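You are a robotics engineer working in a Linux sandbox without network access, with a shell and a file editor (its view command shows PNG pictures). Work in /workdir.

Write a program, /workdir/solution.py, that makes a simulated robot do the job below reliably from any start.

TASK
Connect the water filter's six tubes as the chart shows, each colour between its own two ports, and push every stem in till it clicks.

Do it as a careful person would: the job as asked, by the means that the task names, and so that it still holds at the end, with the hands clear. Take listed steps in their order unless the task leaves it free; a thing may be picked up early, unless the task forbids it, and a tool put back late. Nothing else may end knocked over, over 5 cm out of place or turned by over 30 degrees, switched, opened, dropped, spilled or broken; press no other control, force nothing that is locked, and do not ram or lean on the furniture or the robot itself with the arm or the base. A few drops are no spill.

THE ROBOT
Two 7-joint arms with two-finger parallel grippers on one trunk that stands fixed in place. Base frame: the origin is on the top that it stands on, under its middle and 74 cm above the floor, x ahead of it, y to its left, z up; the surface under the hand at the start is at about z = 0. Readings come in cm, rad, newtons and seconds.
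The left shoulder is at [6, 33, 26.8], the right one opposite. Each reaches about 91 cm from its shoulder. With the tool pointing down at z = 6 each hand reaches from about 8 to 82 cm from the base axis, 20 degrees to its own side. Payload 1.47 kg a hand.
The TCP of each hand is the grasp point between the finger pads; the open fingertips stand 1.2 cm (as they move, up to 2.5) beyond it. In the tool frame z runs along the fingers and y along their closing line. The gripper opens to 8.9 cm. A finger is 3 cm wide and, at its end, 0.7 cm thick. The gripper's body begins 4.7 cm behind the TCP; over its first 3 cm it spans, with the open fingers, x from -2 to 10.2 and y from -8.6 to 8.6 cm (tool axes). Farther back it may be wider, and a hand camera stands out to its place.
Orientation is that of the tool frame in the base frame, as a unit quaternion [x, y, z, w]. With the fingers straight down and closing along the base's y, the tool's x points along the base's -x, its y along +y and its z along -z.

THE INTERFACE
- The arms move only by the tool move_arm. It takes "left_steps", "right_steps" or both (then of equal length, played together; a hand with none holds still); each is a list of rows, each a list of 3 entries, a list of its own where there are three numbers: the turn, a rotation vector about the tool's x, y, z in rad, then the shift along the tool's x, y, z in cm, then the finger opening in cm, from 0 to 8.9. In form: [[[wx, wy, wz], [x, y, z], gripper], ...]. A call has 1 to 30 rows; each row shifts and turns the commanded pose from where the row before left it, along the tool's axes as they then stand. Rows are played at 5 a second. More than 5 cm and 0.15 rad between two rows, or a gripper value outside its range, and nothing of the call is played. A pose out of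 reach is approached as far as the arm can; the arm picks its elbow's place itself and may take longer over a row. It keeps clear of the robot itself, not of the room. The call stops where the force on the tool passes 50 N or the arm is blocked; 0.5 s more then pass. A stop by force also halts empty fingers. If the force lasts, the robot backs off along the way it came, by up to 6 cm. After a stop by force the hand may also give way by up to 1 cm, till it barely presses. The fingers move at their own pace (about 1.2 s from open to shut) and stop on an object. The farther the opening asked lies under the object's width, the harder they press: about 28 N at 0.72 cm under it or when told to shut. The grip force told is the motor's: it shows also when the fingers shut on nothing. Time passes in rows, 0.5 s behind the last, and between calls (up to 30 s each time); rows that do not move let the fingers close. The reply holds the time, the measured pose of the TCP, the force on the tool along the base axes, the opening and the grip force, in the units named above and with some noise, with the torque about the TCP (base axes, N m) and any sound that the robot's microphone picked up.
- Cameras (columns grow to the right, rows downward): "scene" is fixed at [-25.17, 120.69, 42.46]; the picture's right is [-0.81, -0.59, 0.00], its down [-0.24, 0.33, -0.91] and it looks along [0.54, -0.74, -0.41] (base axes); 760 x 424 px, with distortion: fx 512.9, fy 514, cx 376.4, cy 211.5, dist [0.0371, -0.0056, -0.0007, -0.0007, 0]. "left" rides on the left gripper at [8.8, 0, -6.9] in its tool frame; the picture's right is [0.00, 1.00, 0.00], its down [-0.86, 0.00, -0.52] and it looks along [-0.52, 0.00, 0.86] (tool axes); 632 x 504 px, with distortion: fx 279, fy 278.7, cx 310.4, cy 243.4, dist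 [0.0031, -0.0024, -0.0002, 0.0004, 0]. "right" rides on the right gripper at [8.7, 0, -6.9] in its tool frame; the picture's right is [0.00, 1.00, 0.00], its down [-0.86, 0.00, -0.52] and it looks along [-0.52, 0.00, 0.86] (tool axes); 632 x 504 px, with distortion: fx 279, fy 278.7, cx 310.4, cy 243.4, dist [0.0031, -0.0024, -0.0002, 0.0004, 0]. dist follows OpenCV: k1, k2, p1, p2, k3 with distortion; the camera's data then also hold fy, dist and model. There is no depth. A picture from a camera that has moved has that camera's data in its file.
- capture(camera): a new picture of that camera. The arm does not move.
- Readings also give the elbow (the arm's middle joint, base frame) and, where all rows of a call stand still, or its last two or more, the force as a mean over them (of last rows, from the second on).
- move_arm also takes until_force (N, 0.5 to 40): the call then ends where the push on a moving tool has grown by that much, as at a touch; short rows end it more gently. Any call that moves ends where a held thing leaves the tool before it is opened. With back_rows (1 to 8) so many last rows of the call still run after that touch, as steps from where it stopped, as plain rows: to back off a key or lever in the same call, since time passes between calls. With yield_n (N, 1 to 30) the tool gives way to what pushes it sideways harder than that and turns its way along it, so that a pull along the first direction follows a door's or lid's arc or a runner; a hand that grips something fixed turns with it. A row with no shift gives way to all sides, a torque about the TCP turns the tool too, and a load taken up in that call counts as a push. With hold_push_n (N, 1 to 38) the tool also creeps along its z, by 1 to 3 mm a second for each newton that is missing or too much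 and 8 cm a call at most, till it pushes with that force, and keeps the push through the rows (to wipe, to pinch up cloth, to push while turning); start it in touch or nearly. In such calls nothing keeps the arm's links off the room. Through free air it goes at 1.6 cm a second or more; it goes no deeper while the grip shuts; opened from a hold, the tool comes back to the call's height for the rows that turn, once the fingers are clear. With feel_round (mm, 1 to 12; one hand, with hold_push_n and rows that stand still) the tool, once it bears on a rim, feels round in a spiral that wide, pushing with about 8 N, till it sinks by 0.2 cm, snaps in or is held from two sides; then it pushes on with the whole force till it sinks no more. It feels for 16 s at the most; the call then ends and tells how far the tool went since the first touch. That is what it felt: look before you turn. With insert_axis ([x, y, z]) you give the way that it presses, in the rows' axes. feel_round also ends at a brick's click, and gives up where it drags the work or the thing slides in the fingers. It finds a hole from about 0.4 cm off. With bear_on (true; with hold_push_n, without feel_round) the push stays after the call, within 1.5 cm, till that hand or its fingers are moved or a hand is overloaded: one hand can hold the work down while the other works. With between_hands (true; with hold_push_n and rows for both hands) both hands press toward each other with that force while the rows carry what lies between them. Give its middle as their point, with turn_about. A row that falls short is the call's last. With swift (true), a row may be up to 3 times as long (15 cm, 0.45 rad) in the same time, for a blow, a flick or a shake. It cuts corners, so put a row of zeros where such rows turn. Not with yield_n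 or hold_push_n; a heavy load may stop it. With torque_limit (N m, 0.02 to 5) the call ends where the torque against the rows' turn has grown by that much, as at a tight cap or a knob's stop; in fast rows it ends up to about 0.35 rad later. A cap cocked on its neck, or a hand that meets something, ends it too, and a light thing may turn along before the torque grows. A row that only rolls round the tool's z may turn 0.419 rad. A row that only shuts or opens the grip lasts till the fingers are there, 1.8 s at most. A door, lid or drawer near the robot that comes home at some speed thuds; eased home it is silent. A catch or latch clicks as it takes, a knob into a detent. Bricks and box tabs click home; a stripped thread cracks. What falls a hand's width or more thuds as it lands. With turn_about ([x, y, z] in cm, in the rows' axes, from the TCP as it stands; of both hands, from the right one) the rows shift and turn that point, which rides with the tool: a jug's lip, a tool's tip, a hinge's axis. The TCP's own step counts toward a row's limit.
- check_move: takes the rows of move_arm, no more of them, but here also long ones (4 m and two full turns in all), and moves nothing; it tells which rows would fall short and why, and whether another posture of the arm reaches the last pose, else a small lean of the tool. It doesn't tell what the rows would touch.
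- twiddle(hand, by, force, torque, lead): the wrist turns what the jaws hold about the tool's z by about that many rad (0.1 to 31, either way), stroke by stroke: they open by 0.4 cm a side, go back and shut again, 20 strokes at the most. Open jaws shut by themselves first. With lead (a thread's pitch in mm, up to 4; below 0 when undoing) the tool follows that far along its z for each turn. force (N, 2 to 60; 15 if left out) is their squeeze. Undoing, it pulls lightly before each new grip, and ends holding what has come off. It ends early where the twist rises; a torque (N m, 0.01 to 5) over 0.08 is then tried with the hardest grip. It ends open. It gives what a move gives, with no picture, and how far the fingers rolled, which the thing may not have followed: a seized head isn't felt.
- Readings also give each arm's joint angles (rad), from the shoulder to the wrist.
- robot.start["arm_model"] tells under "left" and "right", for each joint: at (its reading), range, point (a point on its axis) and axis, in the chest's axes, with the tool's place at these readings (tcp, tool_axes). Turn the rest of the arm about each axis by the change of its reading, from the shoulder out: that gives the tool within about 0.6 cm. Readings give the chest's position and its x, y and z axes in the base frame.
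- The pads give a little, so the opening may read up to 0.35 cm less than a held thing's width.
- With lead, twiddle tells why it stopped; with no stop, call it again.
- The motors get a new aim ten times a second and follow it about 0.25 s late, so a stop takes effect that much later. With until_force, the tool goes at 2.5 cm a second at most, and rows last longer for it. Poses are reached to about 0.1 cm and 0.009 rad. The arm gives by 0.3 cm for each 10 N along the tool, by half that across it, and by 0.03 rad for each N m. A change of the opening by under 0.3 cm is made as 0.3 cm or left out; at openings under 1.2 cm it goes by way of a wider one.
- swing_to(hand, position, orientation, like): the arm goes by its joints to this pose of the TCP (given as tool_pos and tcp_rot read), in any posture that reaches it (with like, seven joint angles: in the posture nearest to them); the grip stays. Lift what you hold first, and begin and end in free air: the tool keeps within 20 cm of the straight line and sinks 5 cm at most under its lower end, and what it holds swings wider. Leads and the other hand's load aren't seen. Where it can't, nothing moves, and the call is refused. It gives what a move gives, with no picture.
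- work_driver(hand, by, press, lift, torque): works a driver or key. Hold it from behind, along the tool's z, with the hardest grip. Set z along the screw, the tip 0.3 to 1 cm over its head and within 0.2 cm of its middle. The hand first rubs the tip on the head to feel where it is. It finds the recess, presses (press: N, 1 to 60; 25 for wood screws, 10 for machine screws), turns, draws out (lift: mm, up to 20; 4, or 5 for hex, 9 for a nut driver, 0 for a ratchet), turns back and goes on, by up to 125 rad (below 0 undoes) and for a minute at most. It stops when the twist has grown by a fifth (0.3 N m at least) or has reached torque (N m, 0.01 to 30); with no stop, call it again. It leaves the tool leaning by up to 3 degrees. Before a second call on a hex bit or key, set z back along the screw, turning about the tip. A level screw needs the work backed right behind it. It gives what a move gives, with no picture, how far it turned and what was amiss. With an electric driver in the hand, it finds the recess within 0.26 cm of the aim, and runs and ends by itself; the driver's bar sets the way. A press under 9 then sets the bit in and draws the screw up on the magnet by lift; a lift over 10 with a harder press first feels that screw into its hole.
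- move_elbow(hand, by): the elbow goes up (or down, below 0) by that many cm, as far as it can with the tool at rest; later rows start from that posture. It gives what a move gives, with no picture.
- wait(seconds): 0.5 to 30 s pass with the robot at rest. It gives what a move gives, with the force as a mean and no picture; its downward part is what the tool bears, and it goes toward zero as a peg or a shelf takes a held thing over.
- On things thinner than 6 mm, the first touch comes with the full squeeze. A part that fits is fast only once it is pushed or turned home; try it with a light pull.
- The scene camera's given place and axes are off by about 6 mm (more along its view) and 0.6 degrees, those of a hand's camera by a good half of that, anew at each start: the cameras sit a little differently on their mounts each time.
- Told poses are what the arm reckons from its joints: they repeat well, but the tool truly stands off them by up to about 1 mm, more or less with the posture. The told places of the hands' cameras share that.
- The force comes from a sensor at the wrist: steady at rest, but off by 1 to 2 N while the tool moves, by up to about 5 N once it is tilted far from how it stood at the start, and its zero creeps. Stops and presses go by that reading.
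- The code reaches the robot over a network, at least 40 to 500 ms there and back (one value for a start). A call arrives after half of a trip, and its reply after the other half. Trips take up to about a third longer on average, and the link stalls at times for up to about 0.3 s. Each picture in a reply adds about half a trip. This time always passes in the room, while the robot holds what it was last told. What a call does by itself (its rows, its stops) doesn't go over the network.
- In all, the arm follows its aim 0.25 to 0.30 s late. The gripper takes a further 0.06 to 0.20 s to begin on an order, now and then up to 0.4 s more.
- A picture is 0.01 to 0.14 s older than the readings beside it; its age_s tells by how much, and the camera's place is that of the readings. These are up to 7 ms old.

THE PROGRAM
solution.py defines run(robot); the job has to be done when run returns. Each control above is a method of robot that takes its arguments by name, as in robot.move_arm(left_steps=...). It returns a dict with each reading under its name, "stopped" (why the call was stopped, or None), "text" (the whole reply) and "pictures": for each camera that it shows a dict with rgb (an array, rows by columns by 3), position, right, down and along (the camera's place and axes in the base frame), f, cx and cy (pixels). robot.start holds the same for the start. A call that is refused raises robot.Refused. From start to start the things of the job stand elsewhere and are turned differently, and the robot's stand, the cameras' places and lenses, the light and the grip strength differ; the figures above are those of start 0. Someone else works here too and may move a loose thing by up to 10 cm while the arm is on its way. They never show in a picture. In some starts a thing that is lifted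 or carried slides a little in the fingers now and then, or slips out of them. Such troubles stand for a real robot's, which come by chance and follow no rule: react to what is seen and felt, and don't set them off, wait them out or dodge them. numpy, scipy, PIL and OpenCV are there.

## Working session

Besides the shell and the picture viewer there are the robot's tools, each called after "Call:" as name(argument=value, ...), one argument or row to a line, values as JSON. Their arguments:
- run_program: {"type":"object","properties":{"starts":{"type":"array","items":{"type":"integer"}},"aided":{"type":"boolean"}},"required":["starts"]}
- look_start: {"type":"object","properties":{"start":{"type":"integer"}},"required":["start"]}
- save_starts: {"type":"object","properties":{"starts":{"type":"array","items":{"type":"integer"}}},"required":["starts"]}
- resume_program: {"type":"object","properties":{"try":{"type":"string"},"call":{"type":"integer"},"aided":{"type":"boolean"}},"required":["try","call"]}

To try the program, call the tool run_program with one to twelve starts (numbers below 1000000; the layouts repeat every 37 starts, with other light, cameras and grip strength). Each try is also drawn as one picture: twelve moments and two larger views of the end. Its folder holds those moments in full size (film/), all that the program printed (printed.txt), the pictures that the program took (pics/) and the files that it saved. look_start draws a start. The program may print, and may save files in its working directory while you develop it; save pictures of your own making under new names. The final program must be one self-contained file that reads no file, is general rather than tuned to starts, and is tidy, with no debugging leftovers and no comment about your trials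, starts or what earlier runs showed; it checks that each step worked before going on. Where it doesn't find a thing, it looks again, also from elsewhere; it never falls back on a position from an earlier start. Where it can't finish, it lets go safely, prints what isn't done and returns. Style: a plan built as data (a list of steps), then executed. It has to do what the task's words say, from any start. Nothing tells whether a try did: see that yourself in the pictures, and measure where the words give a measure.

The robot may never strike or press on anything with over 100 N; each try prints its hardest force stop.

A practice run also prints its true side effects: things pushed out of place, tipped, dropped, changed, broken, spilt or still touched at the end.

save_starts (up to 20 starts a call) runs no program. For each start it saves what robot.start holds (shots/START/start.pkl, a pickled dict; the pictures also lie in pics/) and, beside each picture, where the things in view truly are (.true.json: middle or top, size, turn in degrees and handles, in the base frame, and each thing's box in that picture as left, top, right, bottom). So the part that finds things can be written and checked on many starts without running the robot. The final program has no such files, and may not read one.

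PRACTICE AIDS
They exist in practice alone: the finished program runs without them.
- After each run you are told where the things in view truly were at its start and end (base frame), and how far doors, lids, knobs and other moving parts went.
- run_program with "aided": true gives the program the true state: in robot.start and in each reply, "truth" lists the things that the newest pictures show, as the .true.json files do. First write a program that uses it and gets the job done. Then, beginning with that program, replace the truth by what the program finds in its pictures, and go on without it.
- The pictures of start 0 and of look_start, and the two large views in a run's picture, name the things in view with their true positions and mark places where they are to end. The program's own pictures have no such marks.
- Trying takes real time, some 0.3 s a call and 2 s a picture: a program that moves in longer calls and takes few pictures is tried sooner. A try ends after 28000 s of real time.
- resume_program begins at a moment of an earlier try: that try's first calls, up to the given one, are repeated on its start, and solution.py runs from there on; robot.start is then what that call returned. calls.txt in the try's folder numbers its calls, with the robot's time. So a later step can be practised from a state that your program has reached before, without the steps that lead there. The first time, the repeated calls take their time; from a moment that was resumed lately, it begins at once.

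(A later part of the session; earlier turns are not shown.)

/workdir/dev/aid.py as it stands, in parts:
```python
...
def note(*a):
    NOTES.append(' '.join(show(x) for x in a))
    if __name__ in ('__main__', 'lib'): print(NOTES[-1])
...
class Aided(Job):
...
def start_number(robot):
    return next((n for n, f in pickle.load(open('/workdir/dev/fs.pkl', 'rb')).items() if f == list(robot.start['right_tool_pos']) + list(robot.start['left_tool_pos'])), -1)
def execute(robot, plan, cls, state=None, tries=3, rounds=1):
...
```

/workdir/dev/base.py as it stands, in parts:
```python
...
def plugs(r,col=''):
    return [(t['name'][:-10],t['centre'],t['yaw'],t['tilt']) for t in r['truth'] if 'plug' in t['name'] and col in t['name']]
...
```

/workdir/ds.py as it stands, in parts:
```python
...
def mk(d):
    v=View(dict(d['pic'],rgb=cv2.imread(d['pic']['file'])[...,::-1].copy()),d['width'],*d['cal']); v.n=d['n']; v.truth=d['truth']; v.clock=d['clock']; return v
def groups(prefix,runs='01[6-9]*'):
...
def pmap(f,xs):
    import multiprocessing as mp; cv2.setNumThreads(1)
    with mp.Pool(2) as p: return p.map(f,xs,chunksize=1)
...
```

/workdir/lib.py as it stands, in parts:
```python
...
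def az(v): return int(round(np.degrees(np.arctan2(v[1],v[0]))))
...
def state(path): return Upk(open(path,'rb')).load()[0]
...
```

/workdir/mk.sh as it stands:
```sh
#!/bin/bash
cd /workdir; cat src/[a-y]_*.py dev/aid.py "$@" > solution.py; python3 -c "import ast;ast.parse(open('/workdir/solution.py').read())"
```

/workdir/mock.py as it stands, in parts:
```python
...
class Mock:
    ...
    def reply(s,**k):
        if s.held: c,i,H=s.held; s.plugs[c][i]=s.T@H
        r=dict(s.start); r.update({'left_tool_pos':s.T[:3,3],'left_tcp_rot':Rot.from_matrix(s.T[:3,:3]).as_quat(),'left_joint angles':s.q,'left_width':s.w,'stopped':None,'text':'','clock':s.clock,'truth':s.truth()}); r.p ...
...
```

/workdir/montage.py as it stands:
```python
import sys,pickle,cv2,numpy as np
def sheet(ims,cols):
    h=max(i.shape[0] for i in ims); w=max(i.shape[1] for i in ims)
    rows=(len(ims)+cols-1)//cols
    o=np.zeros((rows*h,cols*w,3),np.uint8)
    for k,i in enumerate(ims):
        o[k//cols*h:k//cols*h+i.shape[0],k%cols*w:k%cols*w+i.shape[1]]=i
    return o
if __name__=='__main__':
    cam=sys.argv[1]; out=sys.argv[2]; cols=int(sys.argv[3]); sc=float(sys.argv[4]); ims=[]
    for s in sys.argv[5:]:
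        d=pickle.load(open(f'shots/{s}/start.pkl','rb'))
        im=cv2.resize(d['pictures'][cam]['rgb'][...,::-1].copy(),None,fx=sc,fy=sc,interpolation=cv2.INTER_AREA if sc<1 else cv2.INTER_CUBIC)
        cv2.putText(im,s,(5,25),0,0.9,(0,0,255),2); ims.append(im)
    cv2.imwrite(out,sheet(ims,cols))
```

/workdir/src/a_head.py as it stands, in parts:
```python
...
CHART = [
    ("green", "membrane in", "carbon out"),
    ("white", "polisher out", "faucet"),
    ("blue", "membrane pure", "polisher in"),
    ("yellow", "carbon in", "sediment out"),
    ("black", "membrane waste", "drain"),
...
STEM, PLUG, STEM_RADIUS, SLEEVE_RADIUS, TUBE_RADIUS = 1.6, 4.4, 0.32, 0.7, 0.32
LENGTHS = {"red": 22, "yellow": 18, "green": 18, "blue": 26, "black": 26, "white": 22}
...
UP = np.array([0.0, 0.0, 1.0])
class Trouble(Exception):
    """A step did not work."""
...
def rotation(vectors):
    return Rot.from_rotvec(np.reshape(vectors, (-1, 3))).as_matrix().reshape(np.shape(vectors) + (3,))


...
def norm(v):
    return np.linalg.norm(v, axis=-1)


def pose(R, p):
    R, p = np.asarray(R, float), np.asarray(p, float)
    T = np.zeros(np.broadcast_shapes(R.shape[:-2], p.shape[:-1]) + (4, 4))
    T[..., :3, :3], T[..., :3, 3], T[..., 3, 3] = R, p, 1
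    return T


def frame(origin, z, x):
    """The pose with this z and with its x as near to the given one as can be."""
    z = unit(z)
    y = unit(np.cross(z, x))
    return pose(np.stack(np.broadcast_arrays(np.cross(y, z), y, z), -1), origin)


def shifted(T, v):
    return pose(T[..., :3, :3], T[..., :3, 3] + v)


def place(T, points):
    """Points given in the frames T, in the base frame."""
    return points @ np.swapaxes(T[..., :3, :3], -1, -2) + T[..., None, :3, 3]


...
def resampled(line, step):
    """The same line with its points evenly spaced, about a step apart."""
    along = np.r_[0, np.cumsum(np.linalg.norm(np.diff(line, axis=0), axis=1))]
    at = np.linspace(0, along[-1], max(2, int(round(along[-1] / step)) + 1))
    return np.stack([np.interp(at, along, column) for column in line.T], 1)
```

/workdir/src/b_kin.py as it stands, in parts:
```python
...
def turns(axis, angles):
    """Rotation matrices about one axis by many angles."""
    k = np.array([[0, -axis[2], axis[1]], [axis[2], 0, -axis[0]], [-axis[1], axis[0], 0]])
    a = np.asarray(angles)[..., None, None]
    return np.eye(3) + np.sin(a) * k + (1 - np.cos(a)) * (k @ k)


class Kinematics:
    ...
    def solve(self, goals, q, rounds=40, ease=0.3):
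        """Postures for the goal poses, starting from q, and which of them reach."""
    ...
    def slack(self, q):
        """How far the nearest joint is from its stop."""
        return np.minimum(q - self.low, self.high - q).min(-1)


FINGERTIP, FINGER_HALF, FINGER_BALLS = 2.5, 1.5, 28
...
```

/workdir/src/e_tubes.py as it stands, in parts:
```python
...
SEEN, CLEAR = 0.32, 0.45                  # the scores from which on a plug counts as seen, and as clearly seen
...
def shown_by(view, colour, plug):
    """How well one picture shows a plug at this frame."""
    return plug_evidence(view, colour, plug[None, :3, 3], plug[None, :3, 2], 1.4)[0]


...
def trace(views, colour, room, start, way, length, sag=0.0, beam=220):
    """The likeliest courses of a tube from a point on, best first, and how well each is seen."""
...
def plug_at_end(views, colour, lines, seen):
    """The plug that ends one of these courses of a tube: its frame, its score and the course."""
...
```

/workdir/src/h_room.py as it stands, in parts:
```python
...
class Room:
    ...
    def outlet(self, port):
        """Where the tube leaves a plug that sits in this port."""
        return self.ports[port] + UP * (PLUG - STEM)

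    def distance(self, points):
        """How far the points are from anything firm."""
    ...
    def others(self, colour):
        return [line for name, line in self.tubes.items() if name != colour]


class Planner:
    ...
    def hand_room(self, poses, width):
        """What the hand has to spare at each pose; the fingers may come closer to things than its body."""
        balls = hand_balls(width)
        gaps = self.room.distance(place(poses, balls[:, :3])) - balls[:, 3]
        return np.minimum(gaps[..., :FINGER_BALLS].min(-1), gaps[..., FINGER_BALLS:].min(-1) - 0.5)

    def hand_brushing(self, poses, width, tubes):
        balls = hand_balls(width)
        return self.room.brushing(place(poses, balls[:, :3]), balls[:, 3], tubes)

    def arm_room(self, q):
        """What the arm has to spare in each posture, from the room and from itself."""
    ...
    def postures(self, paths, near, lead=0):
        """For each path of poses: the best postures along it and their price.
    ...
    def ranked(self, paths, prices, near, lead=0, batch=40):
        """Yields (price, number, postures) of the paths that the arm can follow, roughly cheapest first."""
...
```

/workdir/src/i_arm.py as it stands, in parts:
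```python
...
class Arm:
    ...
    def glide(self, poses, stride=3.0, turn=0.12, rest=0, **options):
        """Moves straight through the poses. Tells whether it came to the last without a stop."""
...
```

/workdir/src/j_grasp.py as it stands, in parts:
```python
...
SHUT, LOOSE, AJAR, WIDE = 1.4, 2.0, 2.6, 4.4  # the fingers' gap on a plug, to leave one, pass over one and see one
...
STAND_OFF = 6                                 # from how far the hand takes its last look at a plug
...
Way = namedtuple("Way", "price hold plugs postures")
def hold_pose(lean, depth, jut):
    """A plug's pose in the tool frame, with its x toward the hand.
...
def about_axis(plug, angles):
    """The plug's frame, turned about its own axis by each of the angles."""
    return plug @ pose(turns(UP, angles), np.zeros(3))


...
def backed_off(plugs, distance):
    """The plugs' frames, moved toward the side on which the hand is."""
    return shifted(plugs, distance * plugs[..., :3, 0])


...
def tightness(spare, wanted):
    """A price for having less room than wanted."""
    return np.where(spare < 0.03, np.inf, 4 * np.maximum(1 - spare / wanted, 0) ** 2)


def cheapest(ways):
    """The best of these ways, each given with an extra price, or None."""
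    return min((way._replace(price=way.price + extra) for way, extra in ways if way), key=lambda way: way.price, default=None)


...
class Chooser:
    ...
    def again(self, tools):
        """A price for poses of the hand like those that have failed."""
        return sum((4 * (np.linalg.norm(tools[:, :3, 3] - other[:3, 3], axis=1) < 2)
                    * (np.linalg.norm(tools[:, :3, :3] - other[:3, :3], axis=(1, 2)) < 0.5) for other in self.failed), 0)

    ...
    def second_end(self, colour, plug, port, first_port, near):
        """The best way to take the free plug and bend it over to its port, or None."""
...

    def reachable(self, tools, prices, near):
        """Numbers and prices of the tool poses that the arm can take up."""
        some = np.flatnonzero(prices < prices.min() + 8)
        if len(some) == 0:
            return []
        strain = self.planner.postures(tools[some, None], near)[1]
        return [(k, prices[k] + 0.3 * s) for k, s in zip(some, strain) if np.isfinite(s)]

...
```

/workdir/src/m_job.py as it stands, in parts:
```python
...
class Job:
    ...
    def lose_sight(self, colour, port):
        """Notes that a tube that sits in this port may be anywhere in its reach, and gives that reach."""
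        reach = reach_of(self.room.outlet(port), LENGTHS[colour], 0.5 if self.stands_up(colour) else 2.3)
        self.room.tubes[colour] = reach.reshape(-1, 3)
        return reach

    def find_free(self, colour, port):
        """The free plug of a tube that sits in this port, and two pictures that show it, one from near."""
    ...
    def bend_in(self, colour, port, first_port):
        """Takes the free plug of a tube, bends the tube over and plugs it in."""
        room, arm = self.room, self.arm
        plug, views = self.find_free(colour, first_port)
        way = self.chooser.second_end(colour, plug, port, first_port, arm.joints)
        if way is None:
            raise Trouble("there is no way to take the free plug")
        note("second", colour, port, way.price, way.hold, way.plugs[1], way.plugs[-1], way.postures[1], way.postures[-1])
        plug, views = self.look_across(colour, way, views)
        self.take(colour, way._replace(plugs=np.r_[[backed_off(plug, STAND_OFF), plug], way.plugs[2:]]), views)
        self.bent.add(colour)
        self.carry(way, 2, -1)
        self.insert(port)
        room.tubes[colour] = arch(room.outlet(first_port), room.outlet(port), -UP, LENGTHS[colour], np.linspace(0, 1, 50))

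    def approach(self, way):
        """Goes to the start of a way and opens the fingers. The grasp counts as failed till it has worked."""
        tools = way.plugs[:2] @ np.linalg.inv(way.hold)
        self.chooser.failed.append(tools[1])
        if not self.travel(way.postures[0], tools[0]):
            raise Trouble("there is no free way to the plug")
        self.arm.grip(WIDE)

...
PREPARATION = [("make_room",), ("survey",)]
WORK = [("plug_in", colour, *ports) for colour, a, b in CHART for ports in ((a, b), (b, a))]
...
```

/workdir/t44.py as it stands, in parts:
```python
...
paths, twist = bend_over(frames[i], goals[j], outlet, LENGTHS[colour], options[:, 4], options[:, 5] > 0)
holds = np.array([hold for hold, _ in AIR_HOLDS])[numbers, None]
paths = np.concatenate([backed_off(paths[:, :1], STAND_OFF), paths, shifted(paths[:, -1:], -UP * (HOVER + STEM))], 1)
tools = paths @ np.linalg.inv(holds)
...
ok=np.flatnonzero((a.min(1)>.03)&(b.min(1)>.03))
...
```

```bash
cd /workdir && export OMP_NUM_THREADS=1 OPENBLAS_NUM_THREADS=1 && grep -h "^second" runs/01[678]_*/notes.txt | awk '{c=$2; for(i=1;i<=NF;i++) if ($i ~ /^[0-9]+\.[0-9]+$/) {print c, $i; break}}' | sort -k1,1 -k2,2n | awk '{a[$1]=a[$1]" "$2} END{for(k in a) print k":"a[k]}'; cat t31.py; grep -c "^move" runs/018_*/notes.txt | tr '\n' ' '; grep -h "NOT HOME" runs/018_*/notes.txt | head; grep -h -A8 "^move" runs/018_*/notes.txt | grep "width" | tr '\n' ' '
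```

```text
red: 1.05 1.42 1.43 1.47 1.62 1.65 1.69 1.70 1.71 1.72 1.72 1.72 1.73 1.74 1.74 1.75 1.76 1.84 1.87 1.88 1.88 1.91 1.91 1.98 2.00 2.07 2.22 2.46 2.48 2.53 2.57 2.65 3.21 6.12 16.77
yellow: 1.14 1.20 1.95 1.95 1.99 2.00 2.01 2.02 2.04 2.11 2.13 2.13 2.13 2.26 2.28 2.31 2.34 2.36 2.37 2.38 2.39 2.40 2.42 2.70 2.74 2.76 2.96 2.99 3.09 3.12 3.14 4.14 4.62
white: 1.53 1.60 1.60 1.67 1.69 1.72 1.73 1.73 1.78 1.78 1.79 1.82 1.83 1.85 1.86 1.90 1.93 1.94 1.96 1.98 2.19 2.35 2.35 2.37 2.66 2.66 2.91 2.95 3.03 3.08 3.19 3.23 3.31 3.35 3.38 4.32 5.19
black: 0.74 0.80 0.83 0.91 0.91 0.92 0.92 0.93 0.99 1.00 1.00 1.00 1.00 1.01 1.02 1.03 1.04 1.08 1.08 1.18 2.05 2.85 2.87 2.87 2.90 2.93 2.94 3.31 3.50 7.65 9.85 12.80 16.35 20.57
green: 1.86 1.88 1.98 2.01 2.02 2.02 2.02 2.03 2.03 2.03 2.04 2.05 2.06 2.06 2.06 2.07 2.08 2.08 2.09 2.09 2.09 2.11 2.12 2.14 2.17 2.18 2.19 2.21 2.23 2.24 2.24 2.31 2.33 2.45
blue: 3.01 3.02 3.13 3.46 3.74 3.79 4.01 4.14 4.36 4.39 4.41 4.54 4.78 4.79 4.87 5.00 5.05 5.05 5.11 5.11 5.15 6.34 6.49 6.78 8.63 8.70 9.31 10.29 14.19 22.31 23.53
from ds import *
import lib
def one(g):
    _,c,*port=g['tag'].split(); port=' '.join(port); job=state(g['state'][0]); room=job.room
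    V=[mk(d) for d in g['views'][-2:]]; N=[]; lib.note=lambda *a:N.append(' '.join(show(x) for x in a))
    lines,seen=trace(V,c,room,room.outlet(port),UP,LENGTHS[c]+1.6); p,s,l,sn=plug_at_end(V,c,lines,seen); sh=min(shown_by(v,c,p) for v in V)
    room.tubes[c]=resampled(l,0.5); other=[q for cc,*P in CHART if cc==c for q in P if q!=port][0]; t0=time.time()
    job.chooser.failed=[]
    way=job.chooser.second_end(c,p,other,port,job.arm.joints) if sn>SEEN and sh>SEEN else None
    return '%-6s %-3s %3d seen %.2f %.2f %s '%(c,g['run'][14:],g['views'][0]['n'],sn,sh,show(p)[:-8])+('NONE' if way is None else '%.1f lean %d side %d %s t%.0f'%(way.price,lean(way.hold),az(way.plugs[-1][:3,0]),' '.join(N[-1].split()),time.time()-t0))
if __name__=='__main__':
    import re
    for r in sorted(pmap(one,groups('find_free',sys.argv[1]))): print(re.sub(' +',' ',r).replace('0. ','0 ').replace('tangle',''))
runs/018_start11/notes.txt:3 runs/018_start12/notes.txt:1 runs/018_start14/notes.txt:0 runs/018_start15/notes.txt:0 runs/018_start17/notes.txt:1 runs/018_start18/notes.txt:0 runs/018_start2/notes.txt:1 runs/018_start21/notes.txt:2 runs/018_start31/notes.txt:2 runs/018_start4/notes.txt:0 runs/018_start6/notes.txt:1 runs/018_start8/notes.txt:1   width 1.39   width 1.39   width 1.39   width 1.36   width 1.41   width 1.40   width 1.40   width 1.36   width 0.60   width 1.40   width 1.40   width 1.39 
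```

```bash
cd /workdir && export OMP_NUM_THREADS=1 OPENBLAS_NUM_THREADS=1 && cat lib.py | head -40; cat > t45.py <<'EOF'
# second_end on the logged hanging tubes, swung round their ports
from ds import *
import lib
def prep(g):
    _,c,*port=g['tag'].split(); port=' '.join(port); job=state(g['state'][0]); room=job.room
    V=[mk(d) for d in g['views'][-2:]]
    lines,seen=trace(V,c,room,room.outlet(port),UP,LENGTHS[c]+1.6); p,s,l,sn=plug_at_end(V,c,lines,seen); sh=min(shown_by(v,c,p) for v in V)
    return (g['run'],g['state'][0],c,port,p,resampled(l,.5)) if sn>SEEN and sh>SEEN else None
if __name__=='__main__':
    G=[g for c in ('blue','black','red','white') for g in groups('find_free '+c,'01[678]*')]
    R=[r for r in pmap(prep,G) if r]; pickle.dump(R,open('hang.pkl','wb'))
    for c in ('blue','black','red','white'):
        print(c,sorted((az(p[:3,3]-l[0]),int(norm((p[:3,3]-l[0])[:2])),int(p[2,3])) for r,s,cc,port,p,l in R if cc==c))
EOF
time python3 t45.py
```

```text
import glob,pickle,sys,time,os
for _f in sorted(glob.glob('/workdir/src/[a-y]_*.py')): exec(compile(open(_f).read(),_f,'exec'))
np.set_printoptions(precision=2,suppress=True,linewidth=200)
from montage import sheet
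def tool_of(r): return pose(Rot.from_quat(r['left_tcp_rot']).as_matrix(), r['left_tool_pos'])
def survey(run):
    s=int(run.split('start')[1]); st=pickle.load(open(f'/workdir/shots/{s}/start.pkl','rb'))
    mount=np.linalg.inv(tool_of(st))@camera_pose(st['pictures']['left'])
    V=[];truth=[]
    for name,k,r in pickle.load(open(f'/workdir/runs/{run}/log.pkl','rb')):
        if name!='capture': last=r
        else: V.append(View(r['pictures']['left'],last['left_width'],mount,np.eye(4))); truth.append(r['truth']); V[-1].pic=r['pictures']['left']
    return V,mount,truth
exec(open('/workdir/dev/aid.py').read().split('class Spy')[0])
def az(v): return int(round(np.degrees(np.arctan2(v[1],v[0]))))
def lean(h): return int(round(np.degrees(np.arctan2(h[0,2],h[2,2]))))
_src=open('/workdir/dev/aid.py').read(); exec(_src[_src.index('class Spy'):])
def state(path): return Upk(open(path,'rb')).load()[0]
def log(run): return pickle.load(open(f'/workdir/runs/{run}/log.pkl','rb'))
def pictures_of(run):
    L=log(run); fs=sorted(glob.glob(f'/workdir/runs/{run}/pics/*_left.png'),key=lambda f:int(os.path.basename(f).split('_')[0]))
    caps=[e for e in L if e[1]=='capture']; fs=fs[-len(caps):]; out={}
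    for e,f in zip(caps,fs): out[e[0]]=dict(e[4]['left'],rgb=cv2.imread(f)[...,::-1].copy(),file=f)
    return L,out
def views_of(run):
    L,P=pictures_of(run); S=sorted(glob.glob(f'/workdir/runs/{run}/state*.pkl'),key=lambda f:int(f.split('state')[-1][:-4])); job=state(S[-1]); V=[]
    for n,name,k,rep,_ in L:
        if name!='capture': last=rep; continue
        v=View(P[n],last['left_width'],job.arm.mount,job.arm.correction,getattr(job.arm,'white',None) if hasattr(job.arm,'white') else white_of(View(P[min(P)],0,job.arm.mount,job.arm.correction,1),job.room.board)); v.tag=k['tag']; v.n=n; v.file=P[n]['file']; v.truth={}; v.reply=last
        for t in rep.get('truth') or []: v.truth.setdefault(t['name'],[]).append(t)
        V.append(v)
    return job,V
class Replay:
    class Refused(Exception): pass
    def __init__(s,run,first=0):
        s.L,s.P=pictures_of(run); s.L={e[0]:e for e in s.L}; s.n=first; s.start=pickle.load(open('/workdir/shots/%d/start.pkl'%(int(run.split('start')[1])%37),'rb'))
    def __getattr__(s,name):
        def call(**k):
            s.n+=1; s.asked=(name,k)
            if s.n not in s.L: raise s.Refused('not in log')
blue [(-152, 23, 6), (-146, 23, 6), (-144, 23, 4), (-143, 23, 6), (-137, 23, 6), (-136, 23, 6), (-133, 23, 6), (-133, 23, 7), (-133, 24, 6), (-130, 24, 10), (-128, 24, 10), (-128, 25, 11), (-127, 24, 9), (-127, 24, 10), (-125, 24, 11), (-124, 24, 9), (-123, 24, 9), (-123, 24, 10), (-121, 24, 9), (-120, 23, 6), (-119, 23, 7), (-117, 24, 8), (-117, 24, 9), (-115, 24, 8), (-115, 24, 8), (-114, 23, 8), (-113, 24, 7), (-112, 24, 7), (-97, 23, 7)]
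black [(-119, 24, 13), (-110, 24, 8), (-103, 22, 6), (-102, 23, 8), (-101, 22, 7), (-101, 23, 6), (-101, 23, 7), (-101, 23, 7), (-96, 23, 7), (-96, 24, 6), (-94, 23, 6), (-93, 23, 7), (-89, 24, 6), (-86, 17, 0), (66, 18, 0), (68, 23, 6), (70, 23, 7), (71, 23, 7), (72, 23, 7), (72, 23, 8), (74, 24, 7), (83, 23, 7), (84, 24, 7), (123, 24, 11), (131, 24, 13)]
red [(-159, 17, 14), (-88, 18, 22), (-54, 17, 25), (-46, 18, 23), (-44, 18, 23), (-41, 18, 23), (-38, 20, 20), (-37, 18, 23), (-32, 19, 22), (-25, 16, 26), (-23, 17, 24), (-21, 18, 22), (-17, 18, 23), (-15, 18, 23), (-15, 18, 23), (-13, 18, 23), (-11, 18, 23), (-8, 18, 23), (-7, 18, 23), (-5, 18, 23), (-4, 18, 24), (-1, 18, 22), (9, 19, 19), (11, 18, 23), (11, 18, 23), (90, 18, 23), (163, 18, 22), (171, 16, 25), (177, 18, 22), (178, 18, 22)]
white [(-154, 18, 23), (-153, 13, 29), (-150, 18, 24), (-149, 19, 23), (-147, 19, 22), (-146, 19, 22), (-140, 18, 15), (-134, 19, 22), (-131, 19, 22), (-131, 20, 21), (-130, 19, 19), (-129, 19, 21), (-126, 19, 21), (-125, 18, 23), (-125, 18, 25), (-123, 19, 26), (-122, 19, 21), (-119, 17, 26), (-111, 16, 26), (-76, 18, 23), (-62, 19, 21), (-47, 19, 21), (-45, 19, 20), (-45, 19, 20), (-42, 19, 20), (-28, 19, 22), (-27, 19, 19), (-27, 19, 19), (-27, 19, 21), (-21, 19, 21), (69, 18, 22), (77, 20, 8), (144, 19, 21), (147, 13, 28), (161, 18, 23), (174, 17, 24)]
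real	0m45.707s
user	1m4.316s
sys	0m4.593s
```

```bash
cd /workdir && export OMP_NUM_THREADS=1 OPENBLAS_NUM_THREADS=1 && cat > t46.py <<'EOF'
from ds import *
import lib
R=pickle.load(open('hang.pkl','rb'))
def one(a):
    k,deg=a; run,sf,c,port,p,l=R[k]; job=state(sf); room=job.room; o=room.outlet(port)
    T=pose(rotation(np.radians(deg)*UP),np.zeros(3)); T[:3,3]=o-T[:3,:3]@o
    p=T@p; l=place(T,l); room.tubes[c]=l
    body=p[:3,3]-p[:3,2]*np.linspace(0,4.4,5)[:,None]
    if (room.distance(body)<np.array([.3,.3,.68,.68,.68])).any() or room.distance(l[12:]).min()<.3: return None
    other=[q for cc,*P in CHART if cc==c for q in P if q!=port][0]; job.chooser.failed=[]; lib.note=lambda *a:None; t0=time.time()
    way=job.chooser.second_end(c,p,other,port,job.arm.joints)
    return (c,int(room.board[0,3]),az(p[:3,3]-o),int(p[2,3]),None if way is None else round(float(way.price),1),None if way is None else round(float(norm(way.plugs[0][:3,3]-way.plugs[1][:3,3])),1),round(time.time()-t0))
if __name__=='__main__':
    rng=np.random.default_rng(1); c=sys.argv[1]; ks=[k for k,r in enumerate(R) if r[2]==c]; span=float(sys.argv[3])
    out=[r for r in pmap(one,[(int(rng.choice(ks)),rng.uniform(-span,span)) for _ in range(int(sys.argv[2]))]) if r]
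    for x in (31,36): print(x,' '.join('%d/%d:%s%s'%(a,z,p,'' if s in (6,None) else '(%s)'%s) for _,b,a,z,p,s,t in sorted(out,key=lambda r:r[1:4]) if b==x))
    print('none',sum(r[4] is None for r in out),'of',len(out),'time',max(r[-1] for r in out))
EOF
time python3 t46.py blue 120 35
```

```text
31 -172/6:3.7 -168/6:3.9 -166/6:4.3 -165/6:3.8 -163/7:4.2 -157/6:4.5 -154/10:4.4 -154/11:4.4 -153/6:6.2 -153/9:5.3 -152/6:5.8 -152/10:4.5 -151/6:5.2 -151/6:4.8 -149/6:5.4 -149/6:4.4 -149/10:4.3 -148/8:4.4 -146/9:4.8 -146/9:5.4 -145/9:4.4 -142/6:5.8 -141/6:21.2 -141/9:5.2 -140/6:5.3 -140/9:6.0 -139/9:5.4 -138/9:5.2 -136/7:9.5 -136/9:5.4 -132/8:9.5 -132/10:5.0 -131/11:5.4 -129/7:6.1 -129/9:5.2 -127/10:4.5 -126/6:5.9 -126/7:5.8 -126/10:4.4 -126/11:4.9 -125/6:5.5 -125/6:6.1 -124/6:5.4 -124/9:4.9 -123/6:5.4 -123/7:5.4 -122/7:22.6 -121/7:5.2 -120/7:22.8 -120/7:2.6 -120/7:5.1 -120/8:5.1 -119/8:5.2 -118/6:5.2 -118/9:4.6 -117/6:4.9 -117/6:4.1 -116/8:4.8 -113/10:4.2 -112/7:4.9 -111/7:4.3 -110/9:4.5 -109/6:4.2 -109/6:4.1 -109/9:4.8 -108/7:23.3 -107/6:23.9 -107/10:4.3 -106/10:4.1 -103/7:3.1 -102/6:4.3 -102/9:4.9 -102/9:4.6 -101/9:4.4 -99/9:4.3 -98/8:4.6 -98/10:4.3 -98/10:4.3 -97/7:23.2 -96/10:4.5 -95/7:3.5 -95/7:23.4 -94/9:5.1 -91/7:4.5 -87/7:3.7 -84/7:4.2 -84/8:5.7 -82/8:6.1 -81/8:6.1 -68/7:5.3
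36 -170/6:2.9 -163/6:3.1 -145/6:3.4 -145/11:3.5 -143/9:3.5 -143/10:3.5 -142/9:3.5 -134/9:3.6 -132/9:4.0 -132/11:3.9 -132/11:3.7 -131/9:4.2 -129/10:3.7 -126/6:4.5 -120/10:3.4 -113/10:3.5 -108/9:3.5 -107/11:3.9 -106/11:3.9 -104/10:3.5 -100/10:3.6 -99/9:3.5
none 1 of 117 time 7
real	4m50.624s
user	8m58.933s
sys	0m29.459s
```

```bash
cd /workdir && export OMP_NUM_THREADS=1 OPENBLAS_NUM_THREADS=1 && sed -i '/^print(.-----.)/,$d' t44.py && cat >> t44.py <<'EOF'
print('-----')
P=self.planner; K=P.kinematics
t,p=P.postures(tools[ok,1:],near,lead=15); good=ok[np.isfinite(p)]
for d,up in ((5,0),(4,0),(3.5,0),(3,0),(6,3),(5,3),(4,3),(4,5),(5,-1.5)):
    so=shifted(backed_off(paths[good,1:2],d),up*UP)@np.linalg.inv(holds[good])
    t,p=P.postures(np.concatenate([so,tools[good,1:]],1),near,lead=16); print(d,up,np.isfinite(p).sum(),'of',len(good))
k=good[0]; t,p=P.postures(tools[k:k+1,1:],near,lead=15); q=t[0,0]; print(q,K.low,K.high,P.arm_room(q[None]))
for d in (1,2,3,4,5,6):
    g=backed_off(paths[k,1:2],d)@np.linalg.inv(holds[k]); q2,r=K.solve(g,q[None],8,.15); q=q2[0]; print(d,q,r,K.slack(q),P.arm_room(q2))
EOF
python3 t44.py | sed -n '/-----/,$p'
```

```text
-----
5 0 0 of 112
4 0 0 of 112
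3.5 0 0 of 112
3 0 0 of 112
6 3 0 of 112
5 3 0 of 112
4 3 0 of 112
4 5 0 of 112
5 -1.5 0 of 112
[-1.03  0.1   0.02  2.92 -2.27 -0.86  1.35] [-3.05 -2.02 -3.05 -0.05 -3.05 -1.66 -3.05] [3.05 2.06 3.05 3.16 3.05 3.11 3.05] [1.86]
1 [-1.06  0.08 -0.    2.93 -2.32 -0.87  1.36] [ True] 0.23351784313573987 [1.22]
2 [-1.08  0.06 -0.02  2.93 -2.37 -0.89  1.37] [ True] 0.23194831556706585 [0.57]
3 [-1.11  0.04 -0.04  2.93 -2.42 -0.91  1.38] [ True] 0.23168566131264834 [-0.1]
4 [-1.13  0.02 -0.06  2.93 -2.47 -0.93  1.39] [ True] 0.23272746728911198 [-0.72]
5 [-1.16  0.01 -0.08  2.92 -2.52 -0.95  1.39] [ True] 0.23507670307328832 [-1.3]
6 [-1.19 -0.01 -0.09  2.92 -2.56 -0.97  1.4 ] [ True] 0.238737850611209 [-1.93]
```

```bash
cd /workdir && export OMP_NUM_THREADS=1 OPENBLAS_NUM_THREADS=1 && python3 - <<'EOF'
import re
p='src/j_grasp.py'; s=open(p).read()
s=s.replace('''    def reachable(self, tools, prices, near):''','''    def sweep(self, colour, port, first_port, near):
        """The best way to push a hanging tube round toward its other port, between the open fingers, or None."""
        line, outlet = self.room.tubes[colour], self.room.outlet(first_port)
        sense = np.copysign(1, np.cross(line[-1] - outlet, self.room.ports[port] - outlet)[2])
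        R = turns(UP, sense * np.linspace(0, 0.55, 5))
        frames = np.concatenate([about_axis(frame(line[k], line[k + 3] - line[k - 3], UP + 1e-3), np.array([0, -0.4, 0.4]))
                                 for k in range(len(line) // 3, len(line) - 14, 3)])
        paths = shifted(pose(R, outlet - R @ outlet) @ frames[:, None], UP * np.array([0, 2, 2, 2, 0])[:, None])
        paths = np.concatenate([backed_off(paths[:, :1], STAND_OFF), paths, backed_off(paths[:, -1:], STAND_OFF)], 1)
        found = []
        for lean in (np.pi / 2, -np.pi / 2):
            hold = hold_pose(lean, 2.2, -FINGER_HALF - STEM)
            tools = paths @ np.linalg.inv(hold)
            prices = tightness(self.planner.hand_room(tools, WIDE).min(1), 2) + self.again(tools[:, 1])
            prices += self.planner.hand_brushing(tools, WIDE, self.room.others(colour)).max(1)
            prices += 0.2 * norm(frames[:, :3, 3] - line[-1])
            found += [(Way(price, hold, paths[k], postures), 0)
                      for price, k, postures in islice(self.planner.ranked(tools, prices, near), 1)]
        return cheapest(found)

    def reachable(self, tools, prices, near):''')
open(p,'w').write(s)
p='src/m_job.py'; s=open(p).read()
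s=s.replace('''        if way is None:
            raise Trouble("there is no way to take the free plug")
''','''        if way is None:
            self.push_round(colour, port, first_port)
            raise Trouble("the free plug could not be taken where it hung")
''')
s=s.replace('''    def approach(self, way):''','''    def push_round(self, colour, port, first_port):
        """Pushes a hanging tube round toward its other port."""
        way = self.chooser.sweep(colour, port, first_port, self.arm.joints)
        if way is not None:
            note("sweep", way.price, way.hold, way.plugs[1], way.plugs[-2])
            self.approach(way)
            self.arm.glide(way.plugs[1:] @ np.linalg.inv(way.hold), 0.5, until_force=6)
            self.lose_sight(colour, first_port)

    def approach(self, way):''')
open(p,'w').write(s)
EOF
cat > t47.py <<'EOF'
from ds import *
R=pickle.load(open('hang.pkl','rb'))
def one(k):
    run,sf,c,port,p,l=R[k]; job=state(sf); room=job.room; room.tubes[c]=l; other=[q for cc,*P in CHART if cc==c for q in P if q!=port][0]
    w=job.chooser.sweep(c,other,port,job.arm.joints); return c[:3]+':'+('None' if w is None else '%.1f/%d'%(w.price,norm(w.plugs[1][:3,3]-l[-1])))
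print(' '.join(pmap(one,range(0,len(R),2))))
EOF
python3 t47.py; ls dev; cat dev/r5.py 2>/dev/null | head -20
```

```text
blu:1.7/5 blu:3.6/14 blu:7.7/19 blu:4.4/19 blu:4.2/19 blu:3.9/18 blu:4.4/14 blu:3.8/6 blu:4.6/19 blu:4.7/18 blu:4.7/18 blu:4.9/14 blu:4.7/18 blu:4.0/19 blu:4.7/9 bla:4.2/5 bla:4.0/17 bla:3.9/15 bla:4.9/18 bla:2.7/6 bla:1.5/5 bla:3.4/7 bla:3.0/6 bla:3.3/15 bla:3.0/6 bla:3.6/16 bla:3.5/16 red:1.5/7 red:1.3/5 red:1.7/6 red:1.4/6 red:1.4/6 red:1.5/6 red:1.3/5 red:1.4/5 red:1.4/6 red:1.3/5 red:1.3/6 red:1.3/5 red:1.2/5 red:1.3/5 red:1.4/5 whi:1.6/6 whi:1.7/7 whi:1.8/7 whi:1.5/6 whi:1.5/5 whi:1.4/5 whi:1.0/4 whi:1.3/5 whi:1.5/6 whi:1.5/5 whi:1.5/6 whi:1.2/5 whi:1.2/5 whi:1.3/5 whi:1.3/6 whi:1.3/5 whi:1.3/6 whi:1.5/6
aid.py
base.py
body.py
e1.py
e2.py
e3.py
e4.py
e5.py
e6.py
e7.py
e8.py
fs.pkl
h.py
kin.py
r1.py
r2.py
r3.py
r4.py
r5.py
r6.py
class Dev(Aided):
    def withdraw(s):
        s.arm.robot.tag='inspect'; room=s.room; left=list(PORTS); eyes=[]
        for names in (['supply','sediment in','sediment out'],['carbon in','carbon out','membrane in','membrane waste'],['membrane pure','polisher in','polisher out'],['faucet','drain','polisher out']):
            pts=np.array([room.ports[n]+UP*h for n in names for h in (0,4)]); eyes=[]
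            for k in range(2): eyes.append(s.view_of(pts,26,slanting(0.9),eyes).eye)
        Job.withdraw(s); s.arm.robot.tag=''
def run(robot):
    execute(robot, make_plan(), Dev, tries=3)
```

```bash
cd /workdir && cat > dev/r7.py <<'EOF'
def run(robot):
    execute(robot, [("plug_in", "blue", "polisher in", "membrane pure")], Aided, state='/workdir/runs/018_start14/state268.pkl', tries=4)
EOF
./mk.sh dev/r7.py; grep -n "at call 268" runs/018_start14/notes.txt
```

```text
150:== plug_in blue polisher in membrane pure at call 268 clock 454.20 real 1230.59
```

Call:
resume_program(
  try="018_start14",
  call=268,
  aided=true,
)

```text
start 14: the program ran to its end; ended at 541 s after 56 calls; force stops 0; side effects: none; picture: runs/019_start14/film.png
truly, at the start (base frame, cm): red tube middle [22.7, 77.7, 0.4]; red stem plug middle [10.8, 73.1, 0.7], turned 111.0 degrees; red stem plug middle [34.5, 82.3, 0.7], turned 111.0 degrees; yellow tube middle [37.1, 9.2, 0.5]; yellow stem plug middle [26.6, 11.0, 0.7], turned 80.0 degrees; yellow stem plug middle [47.7, 7.3, 0.7], turned 80.0 degrees; green tube middle [38.7, 88.8, 0.5]; green stem plug middle [28.1, 90.0, 0.7], turned 84.0 degrees; green stem plug middle [49.4, 87.7, 0.7], turned 84.0 degrees; blue tube middle [38.1, 17.5, 0.4]; blue stem plug middle [23.4, 19.0, 0.7], turned 85.0 degrees; blue stem plug middle [52.6, 15.4, 0.7], turned 81.0 degrees; black tube middle [36.5, 80.9, 0.8]; black stem plug middle [22.0, 83.1, 0.7], turned 73.0 degrees; black stem plug middle [51.2, 80.5, 0.7], turned 91.0 degrees; white tube middle [27.5, 12.7, 0.4]
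truly, at the end (base frame, cm): red tube middle [22.7, 77.7, 0.4]; red stem plug middle [10.8, 73.1, 0.7], turned 111.0 degrees; red stem plug middle [34.5, 82.3, 0.7], turned 111.0 degrees; yellow tube middle [37.1, 9.2, 0.5]; yellow stem plug middle [26.6, 11.0, 0.7], turned 80.0 degrees; yellow stem plug middle [47.7, 7.3, 0.7], turned 80.0 degrees; green tube middle [22.7, 48.6, 12.5]; green stem plug middle [22.6, 53.0, 6.8], turned 167.0 degrees; green stem plug middle [22.6, 44.2, 6.8], turned -150.0 degrees; blue tube middle [31.1, 38.8, 13.3]; blue stem plug middle [39.8, 42.1, 6.9], turned -34.0 degrees; blue stem plug middle [22.6, 35.4, 6.8], turned -20.0 degrees; black tube middle [36.5, 80.9, 0.8]; black stem plug middle [22.0, 83.1, 0.7], turned 73.0 degrees; black stem plug middle [51.2, 80.5, 0.7], turned 91.0 degrees; white tube middle [32.0, 35.6, 13.1]
filled 6 clock 541.2 []
```

```bash
cd /workdir && cut -c1-230 runs/019_start14/notes.txt | head -30; sed -n 150,175p runs/018_start14/notes.txt | cut -c1-200
```

```text
== plug_in blue polisher in membrane pure at call 268 clock 454.20 real 0.00
  free blue <[31.96 19.63  8.06] z az-106 pol129 x az163> 0.34 [0.39 0.36] 1 54.15
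  free blue <[31.61 19.58  8.45] z az-110 pol125 x az161> 0.36 [0.41 0.33 0.68] 2 26.51
    [find_free 454-470]
    twist 1.52 sweep 1.23 lift [7. 0.] tangle [0. 0. 0. 0. 0. 0. 0.]
second blue polisher in 4.43 <[2.  0.  4.9] z az0 pol32 x az0> <[31.61 19.58  8.45] z az-110 pol125 x az-38> <[22.68 35.48  4.68] z az165 pol180 x az-60> [ 0.32  0.13 -0.28  2.3   0.41  1.44 -1.29] [ 0.64 -0.52 -0.32  2.91 -0.51  
  across <[31.6  19.59  8.83] z az-109 pol113 x az-32> 0.61 drift 0.00 0.15
    [look_across 470-480]
  last look <[31.61 19.56  8.64] z az-109 pol122 x az-36> 0.67 0.64 [0.62 0.33 0.67] moved [-0.15 -0.24  0.07]
  width 1.37
  TRUE in hand tip [ 0.18 -0.08  0.11] ang [ 3.1  -2.32] w 1.37
    [take 480-493]
  held 0.05   TRUE in hand tip [ 0.   -0.03  0.07] ang [-0.43 -0.71] w 1.37
  probe [-0.08 -0.08 -0.  ] -> [-0.06 -0.11 -0.53] [-0.9  1.7 -0.5]
  push 0.61 [-1.44  0.89  4.05]  1.37
  push 0.72 [0.07 1.07 3.8 ]  1.37
  push 0.94 [-0.68 -1.96  5.59]  1.37
  push 1.02 [-1.48 -1.55  8.36]  1.37
  push 1.11 [-2.68 -1.04 11.65]  1.37
  push 1.15 [-1.55 -0.48 13.53]  1.37
  push 1.40 [-0.64  0.03 11.47]  1.37
HEARD 319 snap
  push 1.59 [ 0.83  0.3  12.59] snap 1.37
  more 1.59 [-3.03 -1.99 18.32]
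  more 1.59 [-3.16 -0.89 24.4 ]
    [insert 508-541]
== plug_in blue polisher in membrane pure at call 268 clock 454.20 real 1230.59
  free blue <[23.16 25.87  6.91] z az-138 pol131 x az131> 0.40 [0.47 0.47] 1 56.77
  free blue <[22.99 25.6   6.76] z az-137 pol129 x az133> 0.43 [0.44 0.43 0.69] 1 29.49
    [find_free 454-467]
TROUBLE 278 there is no way to take the free plug
== plug_in blue polisher in membrane pure at call 280 clock 483.20 real 1295.41
  free blue <[22.48 25.97  4.56] z az-147 pol145 x az123> 0.36 [0.48 0.2 ] 0 57.48
  free blue <[22.92 26.02  6.14] z az-139 pol133 x az128> 0.38 [0.47 0.2  0.6 ] 1 27.93
    [find_free 483-504]
TROUBLE 291 there is no way to take the free plug
== plug_in blue polisher in membrane pure at call 293 clock 513.80 real 1363.26
  free blue <[22.38 25.97  4.67] z az-139 pol131 x az131> 0.38 [0.49 0.2 ] 0 57.38
  free blue <[22.95 25.96  6.19] z az-138 pol131 x az132> 0.39 [0.48 0.2  0.6 ] 1 27.89
    [find_free 514-535]
TROUBLE 304 there is no way to take the free plug
== plug_in blue polisher in membrane pure at call 306 clock 544.60 real 1421.43
  free blue <[22.52 25.99  5.01] z az-140 pol131 x az130> 0.36 [0.49 0.2 ] 0 57.05
  free blue <[22.97 25.99  6.17] z az-138 pol133 x az128> 0.38 [0.47 0.2  0.62] 1 28.01
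    [find_free 545-566]
TROUBLE 317 there is no way to take the free plug
== plug_in yellow carbon in sediment out at call 319 clock 574.30 real 1479.43
    candidate yellow <[24.51 11.42  0.88] z az171 pol87 x az-9> 0.58 0.57 0.50 0.54
    candidate yellow <[49.88  7.02  0.98] z az-9 pol86 x az171> 0.57 0.58 0.49 0.53
    candidate yellow <[44.13  7.91  0.94] z az172 pol86 x az-8> 0.35 0.14 0.09 0.15
    candidate yellow <[30.33 10.45  0.8 ] z az-10 pol88 x az170> 0.33 0.01 0.08 0.14
  loose yellow 0.54 <[24.51 11.42  0.7 ] z az171 pol90 x az0> <[49.88  7.01  0.7 ] z az-9 pol90 x az-99>
```

```bash
cd /workdir && cat > dev/r7.py <<'EOF'
class Dev(Aided):
    forced = ()
    def bend_in(s, colour, port, first_port):
        if colour in s.forced:
            s.forced = tuple(c for c in s.forced if c != colour); s.find_free(colour, first_port); s.push_round(colour, port, first_port); note('swept', s.arm.reply['stopped'])
            raise Trouble('forced sweep')
        Aided.bend_in(s, colour, port, first_port)
def run(robot):
    n = start_number(robot)
    Dev.forced = ('blue', 'black') if n in (19, 20, 22, 23) else ('blue', 'white') if n in (25, 26) else ()
    execute(robot, PREPARATION + WORK, Dev, tries=4, rounds=2)
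EOF
./mk.sh dev/r7.py; python3 -c "
import pickle; print(sorted(pickle.load(open('dev/fs.pkl','rb'))))"
```

```text
[0, 1, 2, 3, 4, 5, 6, 7, 8, 9, 10, 11, 12, 13, 14, 15, 16, 17, 18, 19, 20, 21, 22, 23, 24, 25, 26, 27, 28, 29, 30, 31, 32, 33, 34, 35, 36]
```

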